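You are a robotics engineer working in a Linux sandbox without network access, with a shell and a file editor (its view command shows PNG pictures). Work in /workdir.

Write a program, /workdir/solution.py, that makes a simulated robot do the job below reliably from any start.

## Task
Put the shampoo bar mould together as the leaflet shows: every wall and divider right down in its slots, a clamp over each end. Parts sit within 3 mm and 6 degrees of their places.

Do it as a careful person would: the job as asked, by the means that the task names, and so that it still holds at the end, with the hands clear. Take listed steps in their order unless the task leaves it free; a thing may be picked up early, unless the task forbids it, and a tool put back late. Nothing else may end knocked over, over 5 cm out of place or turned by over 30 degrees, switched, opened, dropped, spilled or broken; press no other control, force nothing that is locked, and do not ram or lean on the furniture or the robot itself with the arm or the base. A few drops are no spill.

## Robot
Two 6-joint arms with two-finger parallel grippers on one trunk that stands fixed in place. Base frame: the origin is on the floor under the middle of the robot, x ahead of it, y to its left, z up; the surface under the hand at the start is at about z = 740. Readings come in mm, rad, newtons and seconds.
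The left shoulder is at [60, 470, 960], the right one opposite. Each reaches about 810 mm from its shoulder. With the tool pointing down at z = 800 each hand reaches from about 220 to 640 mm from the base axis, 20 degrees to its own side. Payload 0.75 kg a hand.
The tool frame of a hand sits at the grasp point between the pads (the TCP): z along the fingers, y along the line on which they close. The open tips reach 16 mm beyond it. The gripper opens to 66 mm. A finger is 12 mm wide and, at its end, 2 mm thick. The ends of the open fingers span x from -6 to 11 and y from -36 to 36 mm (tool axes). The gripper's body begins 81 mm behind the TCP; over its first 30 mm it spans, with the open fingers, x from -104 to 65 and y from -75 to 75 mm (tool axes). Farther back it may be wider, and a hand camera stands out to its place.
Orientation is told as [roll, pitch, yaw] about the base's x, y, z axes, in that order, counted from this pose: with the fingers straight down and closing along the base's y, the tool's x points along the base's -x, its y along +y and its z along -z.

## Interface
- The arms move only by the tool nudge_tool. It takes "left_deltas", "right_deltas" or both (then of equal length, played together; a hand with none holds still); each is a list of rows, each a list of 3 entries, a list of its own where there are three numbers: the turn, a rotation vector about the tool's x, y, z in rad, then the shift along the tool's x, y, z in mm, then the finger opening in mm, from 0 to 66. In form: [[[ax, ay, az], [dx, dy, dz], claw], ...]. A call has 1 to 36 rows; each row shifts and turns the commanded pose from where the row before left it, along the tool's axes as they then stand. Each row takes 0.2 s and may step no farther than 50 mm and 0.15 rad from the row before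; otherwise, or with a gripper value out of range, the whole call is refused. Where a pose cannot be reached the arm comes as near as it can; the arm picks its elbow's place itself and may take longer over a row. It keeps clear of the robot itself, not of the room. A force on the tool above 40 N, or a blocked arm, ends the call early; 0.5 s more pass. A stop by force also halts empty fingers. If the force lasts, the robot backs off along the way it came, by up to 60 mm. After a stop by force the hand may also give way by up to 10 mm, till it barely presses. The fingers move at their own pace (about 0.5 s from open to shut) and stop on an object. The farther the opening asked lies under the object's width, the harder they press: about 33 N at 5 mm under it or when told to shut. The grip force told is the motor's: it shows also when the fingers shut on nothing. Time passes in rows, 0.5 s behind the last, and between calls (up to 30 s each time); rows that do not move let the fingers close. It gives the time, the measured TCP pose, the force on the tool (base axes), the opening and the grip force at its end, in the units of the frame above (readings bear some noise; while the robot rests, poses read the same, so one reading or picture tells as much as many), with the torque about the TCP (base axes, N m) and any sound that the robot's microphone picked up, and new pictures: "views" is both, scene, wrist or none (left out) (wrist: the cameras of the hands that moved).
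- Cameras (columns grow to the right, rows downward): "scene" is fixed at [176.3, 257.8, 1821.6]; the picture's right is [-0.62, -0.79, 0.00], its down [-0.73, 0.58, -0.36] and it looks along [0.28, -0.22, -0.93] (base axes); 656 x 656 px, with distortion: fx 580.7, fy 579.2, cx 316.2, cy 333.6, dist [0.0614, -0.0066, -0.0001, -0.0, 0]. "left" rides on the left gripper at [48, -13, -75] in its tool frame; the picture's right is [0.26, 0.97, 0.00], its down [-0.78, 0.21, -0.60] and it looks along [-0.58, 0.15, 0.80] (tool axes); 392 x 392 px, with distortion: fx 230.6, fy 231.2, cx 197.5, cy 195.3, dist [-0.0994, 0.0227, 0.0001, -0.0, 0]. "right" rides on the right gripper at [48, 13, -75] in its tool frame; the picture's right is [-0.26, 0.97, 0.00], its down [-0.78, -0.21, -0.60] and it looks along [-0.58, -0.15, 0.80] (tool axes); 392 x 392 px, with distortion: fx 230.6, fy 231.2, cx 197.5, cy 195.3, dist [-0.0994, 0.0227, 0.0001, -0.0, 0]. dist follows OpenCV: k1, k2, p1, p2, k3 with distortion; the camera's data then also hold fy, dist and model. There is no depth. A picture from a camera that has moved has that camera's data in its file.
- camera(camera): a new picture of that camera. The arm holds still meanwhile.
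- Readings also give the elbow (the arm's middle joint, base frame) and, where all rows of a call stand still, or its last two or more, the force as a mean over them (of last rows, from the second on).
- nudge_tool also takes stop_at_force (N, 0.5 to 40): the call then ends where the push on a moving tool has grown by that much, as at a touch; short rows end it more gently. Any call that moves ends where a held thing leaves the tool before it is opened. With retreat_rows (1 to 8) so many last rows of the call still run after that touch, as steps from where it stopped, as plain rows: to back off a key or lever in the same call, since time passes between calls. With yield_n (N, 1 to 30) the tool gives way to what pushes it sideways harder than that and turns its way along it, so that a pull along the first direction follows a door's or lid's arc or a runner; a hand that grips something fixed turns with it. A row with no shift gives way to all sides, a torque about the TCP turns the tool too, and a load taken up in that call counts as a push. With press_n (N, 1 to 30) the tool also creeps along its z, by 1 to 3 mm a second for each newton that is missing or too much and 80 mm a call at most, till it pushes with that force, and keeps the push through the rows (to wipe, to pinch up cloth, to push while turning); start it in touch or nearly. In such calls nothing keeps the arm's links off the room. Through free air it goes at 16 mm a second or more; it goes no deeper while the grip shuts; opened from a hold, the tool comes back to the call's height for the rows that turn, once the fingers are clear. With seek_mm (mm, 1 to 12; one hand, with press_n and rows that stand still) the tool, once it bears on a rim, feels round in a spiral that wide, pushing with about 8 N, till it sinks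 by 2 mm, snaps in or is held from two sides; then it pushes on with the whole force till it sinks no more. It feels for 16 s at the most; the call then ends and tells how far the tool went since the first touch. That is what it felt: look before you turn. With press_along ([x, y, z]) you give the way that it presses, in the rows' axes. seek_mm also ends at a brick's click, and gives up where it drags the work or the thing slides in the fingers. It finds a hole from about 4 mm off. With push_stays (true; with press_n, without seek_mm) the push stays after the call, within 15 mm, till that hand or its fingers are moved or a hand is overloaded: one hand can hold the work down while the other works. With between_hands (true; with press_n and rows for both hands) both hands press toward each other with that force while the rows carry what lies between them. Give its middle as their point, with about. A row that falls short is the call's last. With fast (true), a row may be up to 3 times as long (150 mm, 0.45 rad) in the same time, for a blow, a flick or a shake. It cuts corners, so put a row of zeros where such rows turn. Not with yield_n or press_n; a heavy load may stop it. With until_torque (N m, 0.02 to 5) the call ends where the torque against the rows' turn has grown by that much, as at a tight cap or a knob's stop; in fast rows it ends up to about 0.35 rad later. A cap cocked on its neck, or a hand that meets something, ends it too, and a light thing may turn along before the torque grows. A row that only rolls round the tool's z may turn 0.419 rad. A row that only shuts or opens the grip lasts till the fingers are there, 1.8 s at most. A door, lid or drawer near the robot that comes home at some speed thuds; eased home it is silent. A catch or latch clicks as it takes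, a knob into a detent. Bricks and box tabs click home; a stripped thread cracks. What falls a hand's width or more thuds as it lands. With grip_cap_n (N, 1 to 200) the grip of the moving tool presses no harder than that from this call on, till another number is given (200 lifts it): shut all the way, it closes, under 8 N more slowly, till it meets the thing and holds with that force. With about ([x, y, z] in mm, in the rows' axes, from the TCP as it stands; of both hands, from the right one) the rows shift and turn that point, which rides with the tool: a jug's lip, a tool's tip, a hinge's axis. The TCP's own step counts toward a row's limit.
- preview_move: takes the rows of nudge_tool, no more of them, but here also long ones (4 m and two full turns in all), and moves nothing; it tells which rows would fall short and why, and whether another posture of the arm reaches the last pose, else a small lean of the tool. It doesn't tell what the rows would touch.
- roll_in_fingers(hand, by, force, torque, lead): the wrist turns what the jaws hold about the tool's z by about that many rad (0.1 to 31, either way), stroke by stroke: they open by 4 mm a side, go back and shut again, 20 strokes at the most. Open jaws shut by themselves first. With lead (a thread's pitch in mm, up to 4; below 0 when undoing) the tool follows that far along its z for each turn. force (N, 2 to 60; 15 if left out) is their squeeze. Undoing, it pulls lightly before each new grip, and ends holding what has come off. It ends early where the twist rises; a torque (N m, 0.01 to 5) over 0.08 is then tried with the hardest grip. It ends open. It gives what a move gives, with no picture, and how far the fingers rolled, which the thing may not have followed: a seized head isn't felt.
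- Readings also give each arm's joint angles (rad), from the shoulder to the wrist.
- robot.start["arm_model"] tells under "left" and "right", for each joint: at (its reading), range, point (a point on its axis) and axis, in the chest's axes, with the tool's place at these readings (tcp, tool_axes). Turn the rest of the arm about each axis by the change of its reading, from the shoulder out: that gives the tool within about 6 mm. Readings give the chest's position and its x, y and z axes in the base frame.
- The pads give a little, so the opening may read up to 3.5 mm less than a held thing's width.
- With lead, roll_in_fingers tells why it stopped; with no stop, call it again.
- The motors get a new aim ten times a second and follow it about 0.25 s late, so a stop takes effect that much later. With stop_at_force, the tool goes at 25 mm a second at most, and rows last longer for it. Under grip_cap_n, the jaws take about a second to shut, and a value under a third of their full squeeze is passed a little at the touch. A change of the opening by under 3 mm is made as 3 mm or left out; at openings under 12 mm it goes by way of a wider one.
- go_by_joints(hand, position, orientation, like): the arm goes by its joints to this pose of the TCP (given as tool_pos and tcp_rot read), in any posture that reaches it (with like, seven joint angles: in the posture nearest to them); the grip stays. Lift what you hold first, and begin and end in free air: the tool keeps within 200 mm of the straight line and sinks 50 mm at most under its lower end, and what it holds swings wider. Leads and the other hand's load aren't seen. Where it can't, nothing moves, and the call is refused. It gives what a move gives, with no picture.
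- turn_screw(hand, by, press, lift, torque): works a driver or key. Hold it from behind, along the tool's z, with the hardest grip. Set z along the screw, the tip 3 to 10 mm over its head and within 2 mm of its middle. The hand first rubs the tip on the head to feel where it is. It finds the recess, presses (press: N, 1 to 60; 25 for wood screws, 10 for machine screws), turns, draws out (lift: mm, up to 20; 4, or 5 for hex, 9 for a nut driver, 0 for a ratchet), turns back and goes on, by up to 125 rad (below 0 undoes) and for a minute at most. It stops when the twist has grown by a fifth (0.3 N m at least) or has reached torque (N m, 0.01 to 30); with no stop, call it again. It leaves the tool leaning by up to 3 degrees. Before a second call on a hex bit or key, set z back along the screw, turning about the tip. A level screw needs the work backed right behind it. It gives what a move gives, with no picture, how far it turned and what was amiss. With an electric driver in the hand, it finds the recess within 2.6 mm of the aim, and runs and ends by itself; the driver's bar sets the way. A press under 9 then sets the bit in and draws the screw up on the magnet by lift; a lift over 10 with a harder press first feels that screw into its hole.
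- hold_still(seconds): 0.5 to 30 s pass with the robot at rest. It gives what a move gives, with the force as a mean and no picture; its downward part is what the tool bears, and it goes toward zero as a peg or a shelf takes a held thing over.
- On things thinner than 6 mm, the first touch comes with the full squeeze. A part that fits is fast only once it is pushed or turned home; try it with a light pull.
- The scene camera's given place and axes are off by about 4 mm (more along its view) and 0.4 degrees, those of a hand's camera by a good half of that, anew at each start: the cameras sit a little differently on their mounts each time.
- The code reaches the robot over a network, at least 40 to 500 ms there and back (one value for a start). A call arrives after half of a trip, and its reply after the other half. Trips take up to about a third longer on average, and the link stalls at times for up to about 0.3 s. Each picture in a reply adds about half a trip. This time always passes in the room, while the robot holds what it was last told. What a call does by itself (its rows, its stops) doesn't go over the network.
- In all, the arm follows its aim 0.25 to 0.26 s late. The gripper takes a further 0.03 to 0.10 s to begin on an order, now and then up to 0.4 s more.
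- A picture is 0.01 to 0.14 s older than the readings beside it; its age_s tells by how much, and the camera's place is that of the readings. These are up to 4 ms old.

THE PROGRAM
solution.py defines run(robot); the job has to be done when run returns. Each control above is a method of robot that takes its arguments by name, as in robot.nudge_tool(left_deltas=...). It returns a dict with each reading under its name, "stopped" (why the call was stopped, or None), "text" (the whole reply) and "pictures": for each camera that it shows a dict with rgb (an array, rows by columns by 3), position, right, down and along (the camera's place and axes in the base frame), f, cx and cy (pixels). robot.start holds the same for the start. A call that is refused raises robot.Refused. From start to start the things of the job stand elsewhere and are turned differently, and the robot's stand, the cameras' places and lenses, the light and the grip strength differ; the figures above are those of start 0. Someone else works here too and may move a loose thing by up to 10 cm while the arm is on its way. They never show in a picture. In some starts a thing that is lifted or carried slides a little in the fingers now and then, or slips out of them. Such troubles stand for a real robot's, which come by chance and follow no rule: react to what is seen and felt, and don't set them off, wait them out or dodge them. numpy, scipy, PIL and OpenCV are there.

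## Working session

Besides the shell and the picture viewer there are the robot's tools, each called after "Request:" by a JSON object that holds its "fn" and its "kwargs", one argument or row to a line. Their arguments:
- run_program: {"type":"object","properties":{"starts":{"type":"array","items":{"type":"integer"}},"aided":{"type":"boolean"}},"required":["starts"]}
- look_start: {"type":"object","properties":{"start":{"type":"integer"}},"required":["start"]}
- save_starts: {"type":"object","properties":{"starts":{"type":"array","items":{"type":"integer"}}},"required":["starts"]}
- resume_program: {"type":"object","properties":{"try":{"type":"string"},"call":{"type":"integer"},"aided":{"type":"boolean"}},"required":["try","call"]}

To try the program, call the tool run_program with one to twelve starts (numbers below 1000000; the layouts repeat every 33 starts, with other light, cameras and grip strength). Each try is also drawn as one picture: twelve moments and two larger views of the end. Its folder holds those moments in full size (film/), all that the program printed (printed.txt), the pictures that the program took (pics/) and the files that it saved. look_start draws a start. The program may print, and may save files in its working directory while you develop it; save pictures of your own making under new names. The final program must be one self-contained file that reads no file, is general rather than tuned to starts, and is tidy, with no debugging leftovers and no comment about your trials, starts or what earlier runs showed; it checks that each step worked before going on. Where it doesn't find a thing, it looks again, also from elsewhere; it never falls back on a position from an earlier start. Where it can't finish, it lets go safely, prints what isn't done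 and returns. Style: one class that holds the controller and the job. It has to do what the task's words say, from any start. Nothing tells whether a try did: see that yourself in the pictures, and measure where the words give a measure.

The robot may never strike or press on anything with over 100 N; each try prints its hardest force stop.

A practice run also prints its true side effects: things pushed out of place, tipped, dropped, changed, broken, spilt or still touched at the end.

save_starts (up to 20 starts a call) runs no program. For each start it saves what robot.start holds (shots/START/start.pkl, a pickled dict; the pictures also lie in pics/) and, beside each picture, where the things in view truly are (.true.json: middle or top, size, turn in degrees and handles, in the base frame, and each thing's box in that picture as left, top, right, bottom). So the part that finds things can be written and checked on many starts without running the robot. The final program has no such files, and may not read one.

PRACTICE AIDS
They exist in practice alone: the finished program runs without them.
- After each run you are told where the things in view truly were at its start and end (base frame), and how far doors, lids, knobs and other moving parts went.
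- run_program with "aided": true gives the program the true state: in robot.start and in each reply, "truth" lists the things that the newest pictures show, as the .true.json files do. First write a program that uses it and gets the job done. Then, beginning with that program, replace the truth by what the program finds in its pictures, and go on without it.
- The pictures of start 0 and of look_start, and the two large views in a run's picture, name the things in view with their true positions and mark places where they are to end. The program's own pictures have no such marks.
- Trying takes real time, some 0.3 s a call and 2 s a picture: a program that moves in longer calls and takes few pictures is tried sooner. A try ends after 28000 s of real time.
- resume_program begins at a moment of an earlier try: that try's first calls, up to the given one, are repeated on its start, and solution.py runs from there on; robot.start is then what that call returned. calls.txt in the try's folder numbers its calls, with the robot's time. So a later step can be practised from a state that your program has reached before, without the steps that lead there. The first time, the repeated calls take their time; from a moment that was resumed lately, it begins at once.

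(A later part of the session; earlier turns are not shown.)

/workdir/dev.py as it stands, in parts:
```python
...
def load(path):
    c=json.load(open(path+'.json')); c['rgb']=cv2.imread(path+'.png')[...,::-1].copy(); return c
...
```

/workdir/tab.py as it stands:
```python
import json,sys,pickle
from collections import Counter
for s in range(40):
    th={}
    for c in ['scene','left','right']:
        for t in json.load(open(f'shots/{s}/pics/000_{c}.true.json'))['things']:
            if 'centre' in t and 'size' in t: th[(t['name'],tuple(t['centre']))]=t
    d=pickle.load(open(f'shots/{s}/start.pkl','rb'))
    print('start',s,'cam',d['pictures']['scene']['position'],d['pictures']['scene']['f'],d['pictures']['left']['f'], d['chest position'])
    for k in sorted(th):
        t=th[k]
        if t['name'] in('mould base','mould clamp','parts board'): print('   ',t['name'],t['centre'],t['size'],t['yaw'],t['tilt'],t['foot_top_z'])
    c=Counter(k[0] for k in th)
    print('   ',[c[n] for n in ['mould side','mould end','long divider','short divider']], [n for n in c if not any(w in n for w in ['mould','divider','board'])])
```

View /workdir/start0/pics/000_scene.png

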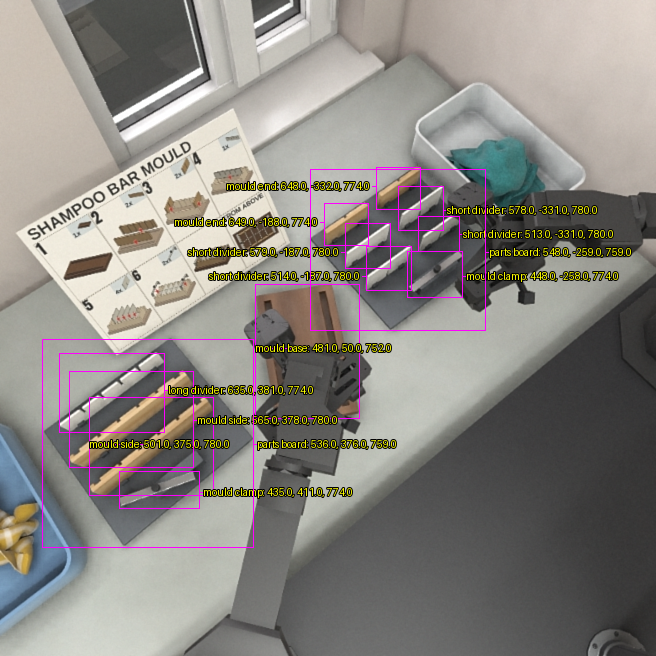

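```bash
cd /workdir; python tab.py | awk '/^start/{if($2>32)exit} {print}' | sed 's/mould //; s/\.0//g' | cut -c1-110
```

```text
start 0 cam [ 176.3  257.8 1821.6] 580.7 230.6 [-0.1, 0.1, 960.1]
    base [481, 50, 752] [270, 156, 24] -28 0 [740, 764]
    clamp [435, 411, 774] [134, 14, 46] 72 0 [751, 797]
    clamp [448, -258, 774] [134, 14, 46] -90 0 [751, 797]
    parts board [536, 376, 759] [285, 265, 38] -88 0 [740, 778]
    parts board [548, -259, 759] [285, 265, 38] -90 0 [740, 778]
    [2, 2, 1, 4] []
start 1 cam [ 258.9 -153.3 1866.3] 542 230.6 [0.1, 0.1, 960.1]
    base [528, 16, 752] [270, 156, 24] 168 0 [740, 764]
    clamp [370, -315, 747] [134, 14, 46] 112 90 [740, 754]
    clamp [392, 353, 767] [134, 14, 46] -152 4 [740, 795]
    parts board [555, -335, 759] [285, 265, 38] -90 0 [740, 778]
    [2, 2, 1, 4] ['laundry tub']
start 2 cam [ 220.1  371.5 1820.7] 615 230.6 [0, 0.1, 960.1]
    base [567, 63, 752] [270, 156, 24] -87 0 [740, 764]
    clamp [380, 419, 767] [134, 14, 46] -139 4 [740, 795]
    clamp [389, -196, 767] [134, 14, 46] -151 4 [740, 795]
    parts board [531, 385, 759] [285, 265, 38] -88 0 [740, 778]
    parts board [551, -240, 759] [285, 265, 38] -90 0 [740, 778]
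    [2, 2, 1, 4] []
start 3 cam [ 251.5  748.3 1495.9] 692.8 230.6 [-0, 0, 960.1]
    base [569, 19, 752] [270, 156, 24] -89 0 [740, 764]
    clamp [412, 319, 773] [134, 14, 46] -103 10 [748, 798]
    clamp [429, -314, 772] [134, 14, 46] -12 8 [740, 804]
    parts board [555, -285, 759] [285, 265, 38] -90 0 [740, 778]
    [2, 2, 1, 4] []
start 4 cam [ 224.   137.  1858.8] 568.4 230.6 [-0.2, -0.2, 960.1]
    base [528, -18, 752] [270, 156, 24] -89 0 [740, 764]
    clamp [367, 263, 763] [134, 14, 46] 66 0 [740, 786]
    clamp [370, -357, 763] [134, 14, 46] -61 0 [740, 786]
    parts board [555, -335, 759] [285, 265, 38] -90 0 [740, 778]
    [2, 2, 1, 4] ['laundry tub']
start 5 cam [ 250.6   21.4 1873. ] 603.3 230.6 [-0.2, -0, 960]
    base [589, 77, 752] [270, 156, 24] -87 0 [740, 764]
    clamp [355, 378, 763] [134, 14, 46] 152 0 [740, 786]
    clamp [367, -219, 763] [134, 14, 46] -70 0 [740, 786]
    parts board [555, -235, 759] [285, 265, 38] -90 0 [740, 778]
    [2, 2, 1, 4] []
start 6 cam [ 227.2   21.7 1871.7] 614.9 230.6 [0.1, -0.1, 960]
    base [521, -43, 752] [270, 156, 24] -86 0 [740, 764]
    clamp [365, 267, 763] [134, 14, 46] -59 0 [740, 786]
    clamp [415, -326, 763] [134, 14, 46] -92 0 [740, 786]
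    parts board [555, 275, 759] [285, 265, 38] -90 0 [740, 778]
    parts board [557, -347, 759] [285, 265, 38] -90 0 [740, 778]
    [2, 2, 1, 4] []
start 7 cam [ 169.4  220.8 1859.9] 560.6 230.6 [-0.1, -0.1, 960]
    base [518, 42, 752] [270, 156, 24] -169 0 [740, 764]
    clamp [353, -225, 763] [134, 14, 46] -161 0 [740, 786]
    clamp [392, 446, 763] [134, 14, 46] 101 0 [740, 786]
    parts board [551, -256, 759] [285, 265, 38] -91 0 [740, 778]
    parts board [559, 382, 759] [285, 265, 38] -89 0 [740, 778]
    [2, 2, 1, 4] ['leaflet']
start 8 cam [ 218.2 -111.9 1854.8] 541.8 230.6 [-0.1, 0.1, 960]
    base [586, 68, 752] [270, 156, 24] -90 0 [740, 764]
    clamp [363, 439, 767] [134, 14, 46] -157 4 [740, 795]
    clamp [366, -243, 763] [134, 14, 46] -94 0 [740, 786]
    parts board [555, -235, 759] [285, 265, 38] -90 0 [740, 778]
    [2, 2, 1, 4] []
start 9 cam [   8.8 -361.7 2130.6] 731.8 230.6 [0.1, -0.1, 960]
    base [525, -40, 752] [270, 156, 24] -167 0 [740, 764]
    clamp [346, 275, 767] [134, 14, 46] -35 4 [740, 795]
    clamp [409, -358, 754] [134, 14, 46] 135 90 [740, 768]
    parts board [525, 261, 759] [285, 265, 38] -78 0 [740, 778]
    parts board [553, -331, 759] [285, 265, 38] -91 0 [740, 778]
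    [2, 2, 1, 4] []
start 10 cam [ 236.  -109.1 1853.1] 542.2 230.6 [-0.1, 0, 960.1]
    base [528, 114, 752] [270, 156, 24] -7 0 [740, 764]
    clamp [407, 393, 767] [134, 14, 46] -13 4 [740, 795]
    clamp [505, -235, 774] [134, 14, 46] -90 0 [751, 797]
    parts board [605, -235, 759] [285, 265, 38] -90 0 [740, 778]
    [2, 2, 1, 4] []
start 11 cam [ 173.2 -263.4 1837.9] 533.5 230.6 [-0.1, 0, 960.1]
    base [486, -11, 752] [270, 156, 24] 159 0 [740, 764]
    clamp [388, 376, 767] [134, 14, 46] 32 4 [740, 795]
    clamp [427, -380, 773] [134, 14, 46] -168 9 [740, 806]
    parts board [549, -351, 759] [285, 265, 38] -92 0 [740, 778]
    parts board [552, 305, 759] [285, 265, 38] -90 0 [740, 778]
    [2, 2, 1, 4] []
start 12 cam [ 239.5  -42.  1875.3] 471.3 230.6 [-0.1, 0, 959.9]
    base [504, 15, 752] [270, 156, 24] -150 0 [740, 764]
    clamp [371, -342, 767] [134, 14, 46] -163 4 [740, 795]
    clamp [431, 407, 767] [134, 14, 46] -97 4 [740, 795]
    parts board [549, 328, 759] [285, 265, 38] -87 0 [740, 778]
    parts board [550, -286, 759] [285, 265, 38] -88 0 [740, 778]
    [2, 2, 1, 4] []
start 13 cam [ 105.2 -160.1 1832.9] 544.6 230.6 [0, -0, 959.9]
    base [539, 14, 752] [270, 156, 24] 10 0 [740, 764]
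    clamp [359, 279, 763] [134, 14, 46] -83 0 [740, 786]
    clamp [430, -352, 772] [134, 14, 46] -27 9 [740, 805]
    parts board [530, 292, 759] [285, 265, 38] -88 0 [740, 778]
    parts board [554, -332, 759] [285, 265, 38] -93 0 [740, 778]
    [2, 2, 1, 4] []
start 14 cam [ -12.5 -105.9 2169.6] 778.5 230.6 [-0.1, -0.1, 960.2]
    base [540, -39, 752] [270, 156, 24] 164 0 [740, 764]
    clamp [384, -323, 767] [134, 14, 46] 127 4 [740, 795]
    clamp [415, 317, 767] [134, 14, 46] -103 4 [740, 795]
    parts board [544, 290, 759] [285, 265, 38] -86 0 [740, 778]
    parts board [549, -358, 759] [285, 265, 38] -89 0 [740, 778]
    [2, 2, 1, 4] []
start 15 cam [ 230.1 -227.2 1820.1] 558.6 230.6 [-0, 0.1, 959.9]
    base [493, 61, 752] [270, 156, 24] 150 0 [740, 764]
    clamp [381, -282, 767] [134, 14, 46] 35 4 [740, 795]
    clamp [394, 442, 763] [134, 14, 46] 85 0 [740, 786]
    parts board [555, -235, 759] [285, 265, 38] -90 0 [740, 778]
    parts board [555, 375, 759] [285, 265, 38] -90 0 [740, 778]
    [2, 2, 1, 4] []
start 16 cam [ 278.   -16.  1862.5] 539.4 230.6 [0, -0, 959.8]
    base [498, 15, 752] [270, 156, 24] -164 0 [740, 764]
    clamp [414, -278, 771] [134, 14, 46] -171 7 [740, 801]
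    clamp [422, 385, 767] [134, 14, 46] 58 4 [740, 795]
    parts board [555, -285, 759] [285, 265, 38] -90 0 [740, 778]
    [2, 2, 1, 4] []
start 17 cam [  71.8  300.6 2143.6] 802.4 230.6 [0, -0.1, 959.9]
    base [554, -28, 752] [270, 156, 24] -96 0 [740, 764]
    clamp [397, -319, 767] [134, 14, 46] -131 4 [740, 795]
    clamp [416, 356, 771] [134, 14, 46] -27 7 [740, 802]
    parts board [555, -335, 759] [285, 265, 38] -90 0 [740, 778]
    [2, 2, 1, 4] ['laundry tub']
start 18 cam [ 194.2 -331.1 1827.8] 581.3 230.6 [0.1, 0, 960.1]
    base [515, -44, 752] [270, 156, 24] 28 0 [740, 764]
    clamp [374, -386, 763] [134, 14, 46] -82 0 [740, 786]
    clamp [457, 379, 756] [134, 14, 46] 119 90 [749, 763]
    parts board [539, 259, 759] [285, 265, 38] -97 0 [740, 778]
    parts board [551, -342, 759] [285, 265, 38] -89 0 [740, 778]
    [2, 2, 1, 4] []
start 19 cam [-273.6  762.4 1655.4] 783.9 230.6 [0, 0.2, 960]
    base [491, -4, 752] [270, 156, 24] 161 0 [740, 764]
    clamp [421, -321, 771] [134, 14, 46] 46 10 [740, 802]
    clamp [439, 324, 773] [134, 14, 46] -36 11 [740, 807]
    parts board [551, -343, 759] [285, 265, 38] -93 0 [740, 778]
    parts board [555, 275, 759] [285, 265, 38] -90 0 [740, 778]
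    [2, 2, 1, 4] ['laundry tub']
start 20 cam [ 204.5  256.5 1823. ] 592.6 230.6 [0.1, -0.2, 960]
    base [509, 35, 752] [270, 156, 24] 158 0 [740, 764]
    clamp [401, -234, 767] [134, 14, 46] 105 4 [740, 795]
    clamp [432, 372, 774] [134, 14, 46] -49 13 [740, 808]
    parts board [544, 345, 759] [285, 265, 38] -92 0 [740, 778]
    parts board [550, -260, 759] [285, 265, 38] -88 0 [740, 778]
    [2, 2, 1, 4] []
start 21 cam [ 189.4  202.7 1830.7] 560.7 230.6 [-0.1, -0.1, 959.8]
    base [560, 18, 752] [270, 156, 24] -88 0 [740, 764]
    clamp [374, -280, 767] [134, 14, 46] -135 4 [740, 795]
    clamp [378, 354, 767] [134, 14, 46] -1 4 [740, 795]
    parts board [551, -284, 759] [285, 265, 38] -89 0 [740, 778]
    parts board [558, 315, 759] [285, 265, 38] -90 0 [740, 778]
    [2, 2, 1, 4] []
start 22 cam [ 263.4  588.  1663.5] 582.3 230.6 [0.1, -0, 960]
    base [522, -19, 752] [270, 156, 24] -76 0 [740, 764]
    clamp [390, 374, 767] [134, 14, 46] 34 4 [740, 795]
    clamp [393, -307, 763] [134, 14, 46] 83 0 [740, 786]
    parts board [555, -335, 759] [285, 265, 38] -90 0 [740, 778]
    [2, 2, 1, 4] []
start 23 cam [ 275.7  -72.9 1876. ] 516.2 230.6 [-0.2, 0.2, 959.9]
    base [528, -37, 752] [270, 156, 24] -89 0 [740, 764]
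    clamp [370, -350, 763] [134, 14, 46] 66 0 [740, 786]
    clamp [377, 329, 767] [134, 14, 46] 129 4 [740, 795]
    parts board [549, 276, 759] [285, 265, 38] -86 0 [740, 778]
    parts board [553, -342, 759] [285, 265, 38] -90 0 [740, 778]
    [2, 2, 1, 4] []
start 24 cam [ 208.8  262.6 1838.5] 588.8 230.6 [0, 0.2, 960.1]
    base [563, 68, 752] [270, 156, 24] -84 0 [740, 764]
    clamp [420, -208, 771] [134, 14, 46] 37 9 [740, 803]
    clamp [427, 450, 767] [134, 14, 46] -113 4 [740, 795]
    parts board [548, -246, 759] [285, 265, 38] -90 0 [740, 778]
    parts board [555, 375, 759] [285, 265, 38] -90 0 [740, 778]
    [2, 2, 1, 4] []
start 25 cam [ 248.9  233.  1815.4] 606.9 230.6 [-0.2, 0.1, 960.1]
    base [492, -56, 752] [270, 156, 24] 9 0 [740, 764]
    clamp [434, 344, 767] [134, 14, 46] -133 4 [740, 795]
    clamp [440, -353, 774] [134, 14, 46] -80 6 [749, 798]
    parts board [555, -335, 759] [285, 265, 38] -90 0 [740, 778]
    [2, 2, 1, 4] []
start 26 cam [ 116.8  190.9 1837.9] 578.4 230.6 [0.1, -0.1, 960.1]
    base [517, 31, 752] [270, 156, 24] -7 0 [740, 764]
    clamp [364, -214, 763] [134, 14, 46] -64 0 [740, 786]
    clamp [365, 415, 763] [134, 14, 46] -89 0 [740, 786]
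    parts board [550, 373, 759] [285, 265, 38] -86 0 [740, 778]
    parts board [560, -250, 759] [285, 265, 38] -90 0 [740, 778]
    [2, 2, 1, 4] []
start 27 cam [ 251.5  -28.1 1880.1] 552.7 230.6 [0.1, 0.1, 960]
    base [478, 60, 752] [270, 156, 24] -173 0 [740, 764]
    clamp [379, 467, 767] [134, 14, 46] 179 4 [740, 795]
    clamp [455, -254, 774] [134, 14, 46] -93 0 [751, 797]
    parts board [524, 382, 759] [285, 265, 38] -90 0 [740, 778]
    parts board [555, -259, 759] [285, 265, 38] -93 0 [740, 778]
    [2, 2, 1, 4] []
start 28 cam [ 188.3   35.4 1842.4] 579.4 230.6 [0, -0.1, 959.8]
    base [565, 70, 752] [270, 156, 24] -90 0 [740, 764]
    clamp [414, -269, 771] [134, 14, 46] -5 7 [740, 801]
    clamp [418, 418, 772] [134, 14, 46] 88 0 [749, 795]
    parts board [549, 374, 759] [285, 265, 38] -90 0 [740, 778]
    parts board [555, -235, 759] [285, 265, 38] -90 0 [740, 778]
    [2, 2, 1, 4] []
start 29 cam [ 190.9 -112.5 1857.4] 545 230.6 [-0, -0.1, 960]
    base [528, -29, 752] [270, 156, 24] -12 0 [740, 764]
    clamp [367, -340, 767] [134, 14, 46] 16 4 [740, 795]
    clamp [441, 317, 774] [134, 14, 46] 119 2 [749, 799]
    parts board [555, -335, 759] [285, 265, 38] -90 0 [740, 778]
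    [2, 2, 1, 4] []
start 30 cam [ 270.3  -12.1 1855.2] 546.5 230.6 [-0.2, -0, 960]
    base [503, -24, 752] [270, 156, 24] 162 0 [740, 764]
    clamp [416, 354, 767] [134, 14, 46] -10 4 [740, 795]
    clamp [426, -379, 772] [134, 14, 46] -34 9 [740, 804]
    parts board [544, 262, 759] [285, 265, 38] -96 0 [740, 778]
    parts board [550, -340, 759] [285, 265, 38] -90 0 [740, 778]
    [2, 2, 1, 4] []
start 31 cam [  92.3 -300.1 2169.3] 810.5 230.6 [0, 0, 960.2]
    base [560, -25, 752] [270, 156, 24] -92 0 [740, 764]
    clamp [420, 384, 763] [134, 14, 46] -121 0 [740, 786]
    clamp [432, -335, 772] [134, 14, 46] 148 9 [740, 804]
    parts board [556, -340, 759] [285, 265, 38] -91 0 [740, 778]
    [2, 2, 1, 4] []
start 32 cam [ 184.1  327.8 1821.8] 580.8 230.6 [0, -0.1, 959.9]
    base [523, 38, 752] [270, 156, 24] -23 0 [740, 764]
    clamp [357, -258, 763] [134, 14, 46] -69 0 [740, 786]
    clamp [390, 336, 767] [134, 14, 46] -141 4 [740, 795]
    parts board [555, -285, 759] [285, 265, 38] -90 0 [740, 778]
    parts board [559, 340, 759] [285, 265, 38] -91 0 [740, 778]
    [2, 2, 1, 4] []Exception ignored on flushing sys.stdout:
BrokenPipeError: [Errno 32] Broken pipe
```

```bash
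cd /workdir; ls runs runs/* v | head -120; cat solution.py; cat mont.py; python - <<'E'
import pickle
d=pickle.load(open('shots/0/start.pkl','rb'))
for k,v in d.items():
    if k not in('pictures','truth'): print(k,':',str(v)[:900])
E
```

```text
runs:
002_start1
004_start0
005_start0
006_start4
007_start5

runs/002_start1:
pics

runs/004_start0:
calls.txt
film
film.png
log.pkl
pics
printed.txt
solution.py

runs/005_start0:
calls.txt
film
film.png
pics
printed.txt
rec.pkl
solution.py

runs/006_start4:
calls.txt
film
film.png
pics
printed.txt
solution.py

runs/007_start5:
calls.txt
film
film.png
pics
printed.txt
solution.py

v:
a.png
b.png
s19.png
s22.png
s3.png
s35.png
import numpy as np, pickle
from scipy.spatial.transform import Rotation as Rot
R0=np.diag([-1.,1,-1])
def rpy2R(r): return Rot.from_euler('xyz',r).as_matrix()@R0
class C:
    def __init__(s,robot):
        s.r=robot; s.last=robot.start; s.log=[]
        s.cmd={h:s.pose(h) for h in('left','right')}
        s.claw={'left':66,'right':66}
    def pose(s,h): return np.array(s.last[h+'_tool_pos'],float), rpy2R(s.last[h+'_tcp_rot'])
    def rows(s,h,p,R,step=30,claw=None,frm=None):
        p0,Ra=frm or s.cmd[h]
        rv=Rot.from_matrix(Ra.T@R).as_rotvec()
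        n=int(max(1,np.ceil(np.linalg.norm(p-p0)/step),np.ceil(np.linalg.norm(rv)/0.13)))
        out=[];Rc=Ra
        if claw is not None: s.claw[h]=claw
        for i in range(n):
            out.append([list(rv/n),list(Rc.T@(p-p0)/n),s.claw[h]])
            Rc=Rc@Rot.from_rotvec(rv/n).as_matrix()
        return out
    def go(s,h,p,rpy=(0,0,0),views=None,claw=None,step=30,**k):
        p=np.array(p,float);R=rpy2R(rpy)
        rows=s.rows(h,p,R,step,claw)
        if views: k['views']=views
        s.last=s.r.nudge_tool(**{h+'_deltas':rows},**k)
        s.cmd[h]=(p,R)
        s.rep(h,f'go {p} {np.round(rpy,3)}')
        return s.last
    def rep(s,h,t=''):
        l=s.last; s.log.append(l)
        print(f"{l['time_s']:.1f}",h,t,'->',l[h+'_tool_pos'],l[h+'_tcp_rot'],'F',l[h+'_contact_force'],'w',l[h+'_width'],l[h+'_finger_force'],l['stopped'])
    def save(s): pickle.dump(s.log,open('log.pkl','wb'))
def run(robot):
    c=C(robot)
    def tr():
        print([(t['name'],t['centre'],t['yaw']) for t in c.last['truth'] if t['name'] in('mould base','parts board')])
    for h,p,y in(('left',[330,100,800],-1.57),('right',[330,-60,800],1.57)):
        c.go(h,p[:2]+[950],[0,0,y])
        c.go(h,p,[0,0,y])
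        for w in (66,45,30,18,10,4):
            c.go(h,p,[0,0,y],claw=w)
            c.go(h,p,[0,0,y],views='wrist')
        c.go(h,[330,250 if h=='left' else -250,950],[0,0,0],claw=27)
    # base 589,77 yaw -87 ; near rim
    a=np.radians(-87);u=np.array([np.cos(a),np.sin(a),0]);v=np.array([-u[1],u[0],0]);ctr=np.array([589,77,0.])
    g=ctr-70.5*v-20*u
    def rpy(yaw,lean): return Rot.from_matrix(Rot.from_euler('ZY',[yaw,lean]).as_matrix()).as_euler('xyz')
    o=rpy(a+np.pi,0.3)
    c.go('left',g+[0,0,850],o)
    c.go('left',g+[0,0,790],o,views='wrist',step=10)
    p=g+[0,0,790]; p=p+(p-c.last['left_tool_pos'])*[1,1,0]
    c.go('left',p,o,views='wrist',step=10)
    p[2]=765
    c.go('left',p,o,views='wrist',step=5)
    c.go('left',p,o,claw=0)
    c.go('left',p,o,views='wrist');tr()
    for k in range(1,7):
        c.go('left',p+np.array([-130,-60,0])*k/6,rpy(a+np.pi+0.7*k/6,0.3),step=5,views='scene' if k%2==0 else None);tr()
    q=c.cmd['left'][0];o=rpy(a+np.pi+0.7,0.3)
    c.go('left',q,o,claw=27)
    c.go('left',q+[0,0,140],o,views='both');tr()
    c.go('left',[330,250,950],[0,0,0])
    # right board far
    c.go('right',[620,-235,900],[0,0,0],claw=0)
    c.go('right',[470,-235,900],[0,0,0],claw=0)
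    c.go('right',[485,-235,770],[0,0,0],step=10,views='wrist')
    c.go('right',[410,-235,768],[0,0,0],step=5)
    c.go('right',[380,-235,768],[0,0,0],step=5)
    c.go('right',[400,-240,900],[0,0,0],views='scene');tr()
import sys,cv2,numpy as np
# mont.py out scale cols files...   (suffix :r rotates by 180)
out,sc,cols=sys.argv[1],float(sys.argv[2]),int(sys.argv[3])
ims=[]
for f in sys.argv[4:]:
    r=f.endswith(':r'); f=f[:-2] if r else f
    im=cv2.imread(f)
    if r: im=im[::-1,::-1].copy()
    im=cv2.resize(im,(int(392*sc),int(392*sc*im.shape[0]/im.shape[1])),interpolation=cv2.INTER_CUBIC if 392*sc>im.shape[1] else cv2.INTER_AREA)
    cv2.putText(im,f.split('/')[-1][:-4],(4,14),0,0.5,(0,255,255),1)
    ims.append(im)
while len(ims)%cols: ims.append(np.zeros_like(ims[0]))
cv2.imwrite(out,np.vstack([np.hstack(ims[i:i+cols]) for i in range(0,len(ims),cols)]))
stopped : None
text : time_s: 0.0
left_tool_pos: [317.6, 155.0, 1065.4]
left_tcp_rot: [0.012, 0.009, -0.002]
left_contact_force: [-0.5, -0.1, 0.1]
left_ft_torque: [-0.01, -0.01, 0.01]
left_width: 66.1
left_finger_force: 0.0
left_joint angles: [0.885, 0.175, 0.0, 1.33, 0.0, 1.653, 0.881]
left_elbow: [130.2, 384.0, 1244.9]
right_tool_pos: [309.7, -170.6, 1052.9]
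right_tcp_rot: [-0.01, 0.009, 0.005]
right_contact_force: [0.0, -0.3, -0.8]
right_ft_torque: [0.03, -0.01, -0.02]
right_width: 66.1
right_finger_force: 0.0
right_joint angles: [0.876, 0.112, 0.0, 1.456, 0.0, 1.59, 0.871]
right_elbow: [118.9, -399.1, 1252.0]
chest position: [-0.1, 0.1, 960.1]
chest axes: [[1.0, 0.0004, 0.0], [-0.0004, 1.0, 0.0], [0.0, 0.0, 1.0]]
time_s : 0.0
left_tool_pos : [317.6, 155.0, 1065.4]
left_tcp_rot : [0.012, 0.009, -0.002]
left_contact_force : [-0.5, -0.1, 0.1]
left_ft_torque : [-0.01, -0.01, 0.01]
left_width : 66.1
left_finger_force : 0.0
left_joint angles : [0.885, 0.175, 0.0, 1.33, 0.0, 1.653, 0.881]
left_elbow : [130.2, 384.0, 1244.9]
right_tool_pos : [309.7, -170.6, 1052.9]
right_tcp_rot : [-0.01, 0.009, 0.005]
right_contact_force : [0.0, -0.3, -0.8]
right_ft_torque : [0.03, -0.01, -0.02]
right_width : 66.1
right_finger_force : 0.0
right_joint angles : [0.876, 0.112, 0.0, 1.456, 0.0, 1.59, 0.871]
right_elbow : [118.9, -399.1, 1252.0]
chest position : [-0.1, 0.1, 960.1]
chest axes : [[1.0, 0.0004, 0.0], [-0.0004, 1.0, 0.0], [0.0, 0.0, 1.0]]
arm_model : {'left': {'at': [0.88541, 0.17488, 0.0, 1.32907, -0.00052, 1.65318, 0.88191], 'range': [[-3.05433, 3.05433], [-1.81514, 1.22173], [0.0, 0.0], [0.03491, 3.10669], [-3.05433, 3.05433], [-1.8326, 2.19911], [-3.05433, 3.05433]], 'point': [[60.0, 470.0, -48.0], [60.0, 470.0, 0.0], [60.0, 470.0, 0.0], [130.2, 384.2, 285.1], [256.5, 229.7, 298.4], [319.6, 152.5, 305.1], [318.6, 153.8, 200.3]], 'axis': [[0.0, 0.0, -1.0], [0.7742, 0.633, 0.0], [0.0, 0.0, 0.0], [0.7742, 0.633, 0.0], [-0.6316, 0.7724, -0.0667], [0.7741, 0.633, 0.0005], [0.0095, -0.0124, 0.9999]], 'slides': [False, False, False, False, False, False, False], 'tcp': [317.8, 154.9, 105.4], 'tool_axes': [[-1.0, 0.0025, 0.0087], [0.0026, 0.9999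, 0.0123], [-0.0087, 0.0124, -0.9999]]}, 'right': {'at': [0.87563, 0.11153, 0.0, 1.45578, 0.00087, 1.58912, 0.87022], 'range': [[-3.05433, 3.05433], [-1.81514, 1.22173], [0.0, 0.0], [0.03491, 3.106
```

```bash
cd /workdir; ls runs/005_start0/pics runs/006_start4/pics runs/007_start5/pics | grep png | tr '\n' ' '; python mont.py v/a.png 1 4 $(ls runs/005_start0/pics/*t.png | head -16)
```

```text
000_left.png 000_right.png 000_scene.png 002_left.png 003_left.png 004_left.png 007_left.png 008_left.png 010_left.png 011_left.png 012_left.png 014_left.png 015_left.png 016_left.png 018_left.png 019_left.png 020_left.png 022_left.png 024_right.png 026_right.png 027_right.png 029_right.png 030_right.png 000_left.png 000_right.png 000_scene.png 002_left.png 002_scene.png 003_left.png 003_scene.png 005_scene.png 007_scene.png 009_scene.png 020_scene.png 000_left.png 000_right.png 000_scene.png 005_left.png 007_left.png 009_left.png 012_left.png 014_left.png 017_left.png 023_right.png 025_right.png 028_right.png 030_right.png 033_right.png 035_right.png 039_left.png 041_left.png 042_left.png 044_left.png 047_scene.png 049_scene.png 051_scene.png 053_left.png 053_scene.png 058_right.png 063_scene.png 
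```

View /workdir/v/a.png

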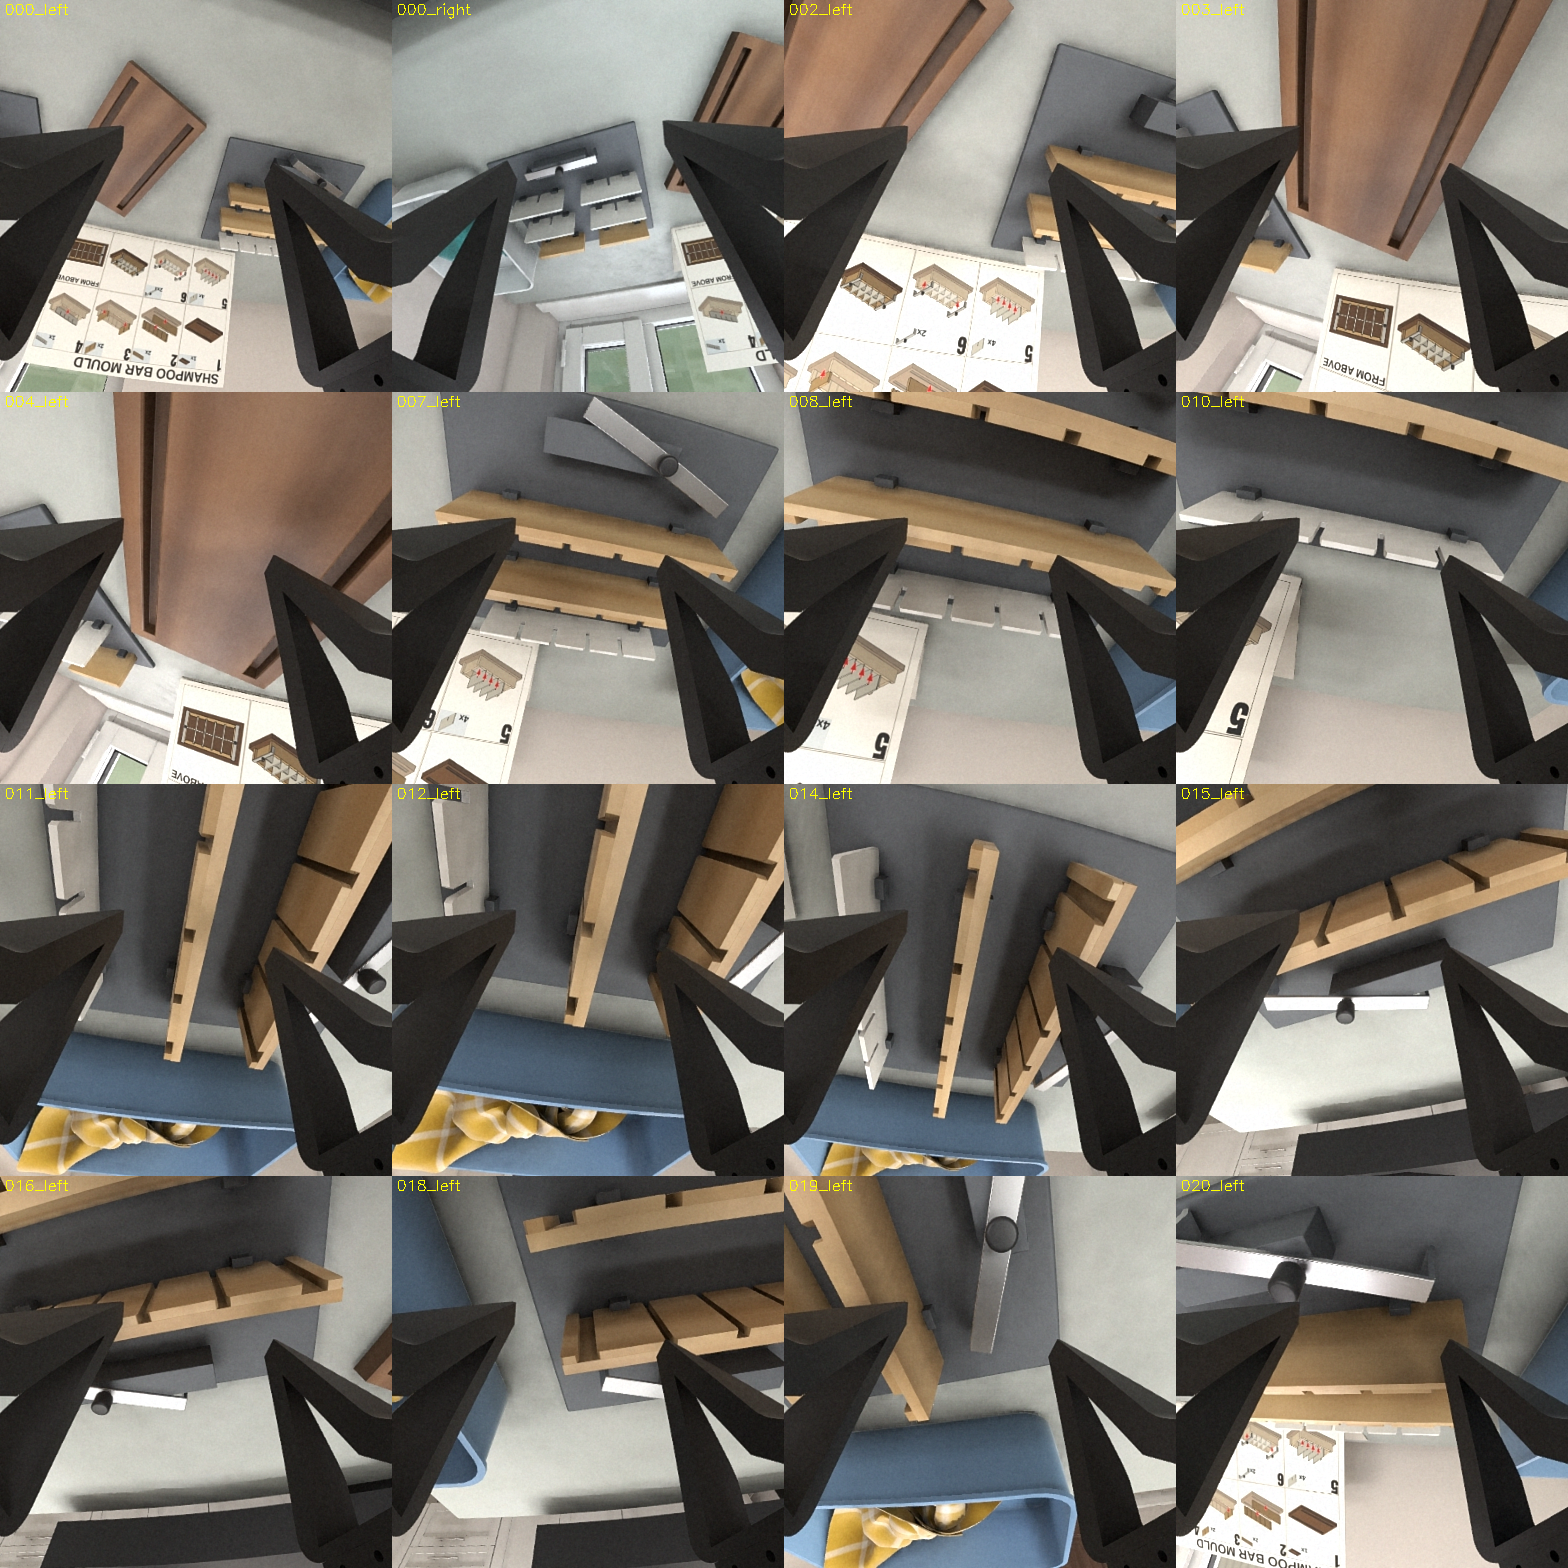

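```bash
mkdir -p /workdir/src; cd /workdir; cat > src/a_geom.py <<'E'
"""Puts the shampoo bar mould together.

Lengths are in mm and angles in rad. Poses are 4 x 4 matrices. The things on the bench are box models whose
edges are fitted to the pictures; the arms are steered in joint space, where their play can be allowed for.
"""
import itertools
from types import SimpleNamespace as NS

import cv2
import numpy as np
from scipy.spatial.transform import Rotation


# ---------------------------------------------------------------- poses

def rot(v):
    return cv2.Rodrigues(np.asarray(v, float))[0]


def rotvec(R):
    return Rotation.from_matrix(R).as_rotvec()


def frame(p=(0, 0, 0), r=(0, 0, 0)):
    """The pose at the place p, turned by the matrix or rotation vector r."""
    T, r = np.eye(4), np.asarray(r, float)
    T[:3, :3] = r if r.ndim == 2 else rot(r)
    T[:3, 3] = p
    return T


def flat(x, y, z, yaw=0.0):
    return frame((x, y, z), (0, 0, yaw))


def yaw_of(T):
    return np.arctan2(T[1, 0], T[0, 0])


def wrap(angle, period=2 * np.pi):
    return (angle + period / 2) % period - period / 2


def inv(T):
    return frame(-T[:3, :3].T @ T[:3, 3], T[:3, :3].T)


def apply(T, points):
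    return np.asarray(points, float) @ T[:3, :3].T + T[:3, 3]


def twist(d):
    return frame(d[:3], d[3:])


def untwist(T):
    return np.r_[T[:3, 3], rotvec(T[:3, :3])]


def blend(A, B, share):
    return A @ twist(share * untwist(inv(A) @ B))


def shifted(T, shift):
    return frame(T[:3, 3] + shift, T[:3, :3])


def turned(point, turn):
    """The motion that turns about a point."""
    return frame(point, turn) @ frame(-np.asarray(point, float))

E
cat > src/b_arm.py <<'E'

# ---------------------------------------------------------------- arms

HANDS = ('left', 'right')
SIDE = {'left': 1, 'right': -1}
UPPER_ARM, FOREARM, HAND = np.array([59.55, 0, 300]), 300.0, 199.7
JOINT_RANGE = np.array([[-3.0, -1.75, 0.23, -1.5, 0.2, -3.0], [3.0, 1.215, 3.0, 1.5, 2.17, 3.0]])
JOINT_PLAY = np.array([2.5, 14, 7.5, 4, 4.5, 4.5]) * 1e-3
FINGERS_DOWN = np.diag([-1.0, 1, -1])


def shoulder(hand):
    return np.array([60, 470 * SIDE[hand], 960.0])


def forward(hand, q):
    s = -SIDE[hand]
    waist, forearm = rot((0, 0, s * q[0])), rot((0, q[1] + q[2], 0))
    wrist = shoulder(hand) + waist @ (rot((0, q[1], 0)) @ UPPER_ARM + FOREARM * forearm[:, 2])
    R = waist @ forearm @ rot((0, 0, s * q[3])) @ rot((0, q[4], 0)) @ rot((0, 0, s * q[5]))
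    return frame(wrist + HAND * R[:, 2], R)


def wrist_of(T):
    return T[:3, 3] - HAND * T[:3, 2]


def inverse(hand, T):
    """The joint angles for a tool pose, elbow up; beyond its reach the arm points that way."""
    s, upper = -SIDE[hand], np.linalg.norm(UPPER_ARM)
    x, y, z = wrist_of(T) - shoulder(hand)
    bend = np.arccos(np.clip((x * x + y * y + z * z - upper ** 2 - FOREARM ** 2) / (2 * upper * FOREARM), -1, 1))
    pitch = np.arctan2(np.hypot(x, y), z) - np.arctan2(FOREARM * np.sin(bend), upper + FOREARM * np.cos(bend))
    kink, waist = np.arctan2(UPPER_ARM[0], UPPER_ARM[2]), np.arctan2(y, x)
    W = (rot((0, 0, waist)) @ rot((0, pitch + bend, 0))).T @ T[:3, :3]
    return np.array([s * waist, pitch - kink, bend + kink, s * np.arctan2(W[1, 2], W[0, 2]),
                     np.arccos(np.clip(W[2, 2], -1, 1)), s * np.arctan2(W[2, 1], -W[2, 0])])


def joint_room(q):
    """How far the joints are from their nearest limit."""
    return min((q - JOINT_RANGE[0]).min(), (JOINT_RANGE[1] - q).min())

E
cat src/a_geom.py src/b_arm.py > solution.py; cat >> solution.py <<'E'
import pickle
def run(robot):
    np.set_printoptions(precision=1,suppress=True,linewidth=200)
    log=[]
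    cmd={}
    def meas(r,h):
        return frame(r[h+'_tool_pos'],Rotation.from_euler('xyz',r[h+'_tcp_rot']).as_matrix()@FINGERS_DOWN)
    def rep(r,h,tag):
        qm=inverse(h,meas(r,h)); qr=np.array(r[h+'_joint angles'])[[0,1,3,4,5,6]]; qc=inverse(h,cmd[h])
        log.append((h,tag,qc,qm,qr,r['time_s'],r[h+'_contact_force']))
        print(h,tag,r['time_s'],'c-m',(qc-qm)*1e3,'m-q0',(qm-q0)*1e3,'r-m',(qr-qm)*1e3,r['stopped'])
    def send(h,qs):
        rows=[]
        for q in qs:
            T=forward(h,q);d=untwist(inv(cmd[h])@T);cmd[h]=T
            rows.append([list(d[3:]),list(d[:3]),30])
        return robot.nudge_tool(**{h+'_deltas':rows})
    h='left'
    T=flat(330,30,850,np.radians(-50))@frame(r=(0,-0.25,0))@frame(r=FINGERS_DOWN)
    q0=inverse(h,T);print(q0*1e3)
    r=robot.go_by_joints(hand=h,position=list(T[:3,3]),orientation=list(Rotation.from_matrix(T[:3,:3]@FINGERS_DOWN).as_euler('xyz')),like=list(np.insert(q0,2,0)))
    print(r['text'])
    cmd[h]=T;rep(r,h,'gbj')
    rep(robot.hold_still(seconds=2),h,'hold')
    sg=np.array([1,1,-1,1,1,1]);st=np.array([1,3,2,1.5,1.5,1.5])*1e-3*sg
    k=0
    for d,n in((1,10),(-1,16),(1,14)):
        for i in range(n):
            k+=d; rep(send(h,[q0+k*st]),h,'k%d'%k)
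        rep(robot.hold_still(seconds=3),h,'hold')
    for i in range(8):
        k+=0.2; rep(send(h,[q0+k*st]),h,'k%.1f'%k)
    for rep_ in range(3):
        k=rep_*.5
        amp=[a for a in np.linspace(1.6,0.6,7)]
        qs=[q0+k*st+JOINT_PLAY*a*(-1)**i for i,a in enumerate(amp) for _ in range(2)]+[q0+k*st]
        rep(send(h,qs),h,'dither')
    pickle.dump(log,open('log.pkl','wb'))
E
```

```text
(no output)
```

Request:
{"fn": "run_program", "kwargs": {
  "starts": [4],
  "aided": true
}}

```text
start 4: the program ran to its end; ended at 67 s after 56 calls; force stops 0; side effects: none; picture: runs/008_start4/film.png
truly, at the start (base frame, mm): mould base middle [528.0, -18.0, 752.0], turned -89.0 degrees; mould side middle [514.0, 278.0, 780.0], turned -90.0 degrees; mould end middle [655.0, -263.0, 774.0], turned -90.0 degrees; mould clamp middle [370.0, -357.0, 763.0], turned -61.0 degrees; mould side middle [579.0, 278.0, 780.0], turned -90.0 degrees; mould end middle [655.0, -407.0, 774.0], turned -90.0 degrees; mould clamp middle [367.0, 263.0, 763.0], turned 66.0 degrees; long divider middle [649.0, 278.0, 774.0], turned -90.0 degrees; short divider middle [520.0, -263.0, 780.0], turned -90.0 degrees; short divider middle [520.0, -407.0, 780.0], turned -90.0 degrees; short divider middle [585.0, -263.0, 780.0], turned -90.0 degrees; short divider middle [585.0, -407.0, 780.0], turned -90.0 degrees; parts board middle [555.0, -335.0, 759.0], turned -90.0 degrees; teal t-shirt middle [556.0, -618.0, 776.0], its own corners (two of the hem, then the upper outer ends) [[569.0, -700.0, 746.0], [552.0, -631.0, 745.0], [660.0, -571.0, 745.0], [481.0, -675.0, 745.0]], the middle of its top edge [581.0, -540.0, 750.0], 19% lying open; laundry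 tub middle [565.0, -626.0, 782.0], turned -90.0 degrees
truly, at the end (base frame, mm): mould base middle [528.0, -18.0, 752.0], turned -89.0 degrees; mould side middle [514.0, 278.0, 780.0], turned -90.0 degrees; mould end middle [655.0, -263.0, 774.0], turned -90.0 degrees; mould clamp middle [370.0, -357.0, 763.0], turned -61.0 degrees; mould side middle [579.0, 278.0, 780.0], turned -90.0 degrees; mould end middle [655.0, -407.0, 774.0], turned -90.0 degrees; mould clamp middle [367.0, 263.0, 763.0], turned 66.0 degrees; long divider middle [649.0, 278.0, 774.0], turned -90.0 degrees; short divider middle [520.0, -263.0, 780.0], turned -90.0 degrees; short divider middle [520.0, -407.0, 780.0], turned -90.0 degrees; short divider middle [585.0, -263.0, 780.0], turned -90.0 degrees; short divider middle [585.0, -407.0, 780.0], turned -90.0 degrees; parts board middle [555.0, -335.0, 759.0], turned -90.0 degrees; parts board middle [549.0, 278.0, 759.0], turned -90.0 degrees; teal t-shirt middle [556.0, -618.0, 776.0], its own corners (two of the hem, then the upper outer ends) [[569.0, -700.0, 746.0], [552.0, -631.0, 745.0], [660.0, -571.0, 745.0], [481.0, -675.0, 745.0]], the middle of its top edge [581.0, -540.0, 750.0], 19% lying open; laundry tub middle [565.0, -626.0, 782.0], turned -90.0 degrees
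q0 [-1.9 14.6 10.   0.8  2.7  4. ] r-m [ 1.  -0.2 -0.3  0.   0.7 -0.6] None
left k3 41.3 c-m [  2.5  -6.2 -13.8   4.3   0.1  -2.3] m-q0 [ 0.5 15.2  7.8  0.2  4.4  6.8] r-m [ 0.5 -0.7  1.9  0.7 -1.1 -1.4] None
left k4 42.1 c-m [  1.8  -3.3 -15.9   5.3   1.9  -3. ] m-q0 [ 2.2 15.3  7.9  0.7  4.1  9. ] r-m [-0.2 -0.9  0.8  0.2 -0.7 -0.7] None
left k5 42.9 c-m [  2.2  -7.1 -11.7   0.6  -3.3  -1.9] m-q0 [ 2.8 22.1  1.7  6.9 10.8  9.4] r-m [-0.8  1.3  0.  -1.  -0.4 -1. ] None
left k6 43.8 c-m [  2.9  -4.4 -13.5   2.2  -1.6  -0.8] m-q0 [ 3.1 22.4  1.5  6.8 10.6  9.8] r-m [-1.1  1.1  0.1  1.1 -0.3 -1.4] None
left k7 44.6 c-m [  4.   -3.7 -15.    3.2  -0.4   1.1] m-q0 [ 3.  24.7  1.   7.3 10.9  9.4] r-m [-1.  -0.2  0.7  0.6 -0.5 -1. ] None
left k8 45.4 c-m [  4.9  -3.6 -16.8   0.6   2.5   4.2] m-q0 [ 3.1 27.6  0.8 11.4  9.5  7.8] r-m [ 0.9  0.9  0.9 -0.5  0.8  0.5] None
left hold 49.0 c-m [  3.6  -4.9 -14.4   1.    1.3   2.7] m-q0 [ 4.4 28.9 -1.6 11.  10.7  9.3] r-m [-0.4 -0.4  1.3 -0.2 -0.3 -0.9] None
left k8.2 49.8 c-m [  3.8  -4.3 -14.8   1.3   1.6   3. ] m-q0 [ 4.4 28.9 -1.6 11.  10.7  9.3] r-m [-0.4 -0.4  1.3 -0.2 -0.3 -0.9] None
left k8.4 50.6 c-m [  3.9  -3.9 -14.7   1.6   1.7   3.2] m-q0 [ 4.5 29.1 -2.1 11.  10.9  9.4] r-m [-0.5 -0.7  1.7 -0.2 -0.5 -1. ] None
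left k8.6 51.5 c-m [  4.   -4.1 -14.9   1.9   2.6   3.3] m-q0 [ 4.6 29.9 -2.3 11.  10.3  9.6] r-m [-0.6 -0.5 -0.1 -0.1  0.  -1.2] None
left k8.8 52.3 c-m [  4.   -3.8 -14.9   2.3   2.7   3.5] m-q0 [ 4.8 30.2 -2.7 10.9 10.5  9.7] r-m [-0.7 -0.7  0.4 -0.1 -0.2 -1.3] None
left k9.0 53.1 c-m [  3.7  -3.9 -16.6   2.8   5.    3. ] m-q0 [ 5.3 30.9 -1.4 10.7  8.5 10.5] r-m [-1.3 -1.5 -1.   0.2  1.9 -2.1] None
left k9.2 53.9 c-m [  3.8  -3.5 -16.6   3.1   5.1   3.2] m-q0 [ 5.4 31.1 -1.8 10.7  8.7 10.6] r-m [ 0.6  0.3 -0.5  0.2  1.7 -2.2] None
left k9.4 54.8 c-m [  3.9  -3.5 -16.7   3.5   5.7   3.4] m-q0 [ 5.5 31.7 -2.1 10.6  8.4 10.7] r-m [ 0.5 -0.3 -0.2  0.2  2.  -2.3] None
left k9.6 55.6 c-m [  4.6  -4.2 -16.5  -1.7   5.4   5.8] m-q0 [ 5.  33.  -2.7 16.1  9.   8.6] r-m [ 1.   0.5  0.4 -1.2  1.4  1.8] None
left dither 59.2 c-m [ -0.7 -20.3 -12.8   0.    3.8  -3.6] m-q0 [ 0.7 20.3 12.8 -0.  -3.8  3.6] r-m [ 0.3 -0.9  0.8  2.9  0.1 -4.2] None
left dither 62.8 c-m [  3.2 -23.5  -6.4  -1.3   3.   -2.8] m-q0 [-2.7 25.   5.4  2.1 -2.3  3.6] r-m [-0.3 -0.5 -0.7  1.8  2.6 -4.2] None
left dither 66.6 c-m [ -0.6 -17.8  -7.6   1.9  -4.6  -2.9] m-q0 [ 1.6 20.8  5.6 -0.4  6.1  4.4] r-m [ 0.5  0.6  1.  -0.7  1.3  1. ] None
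```

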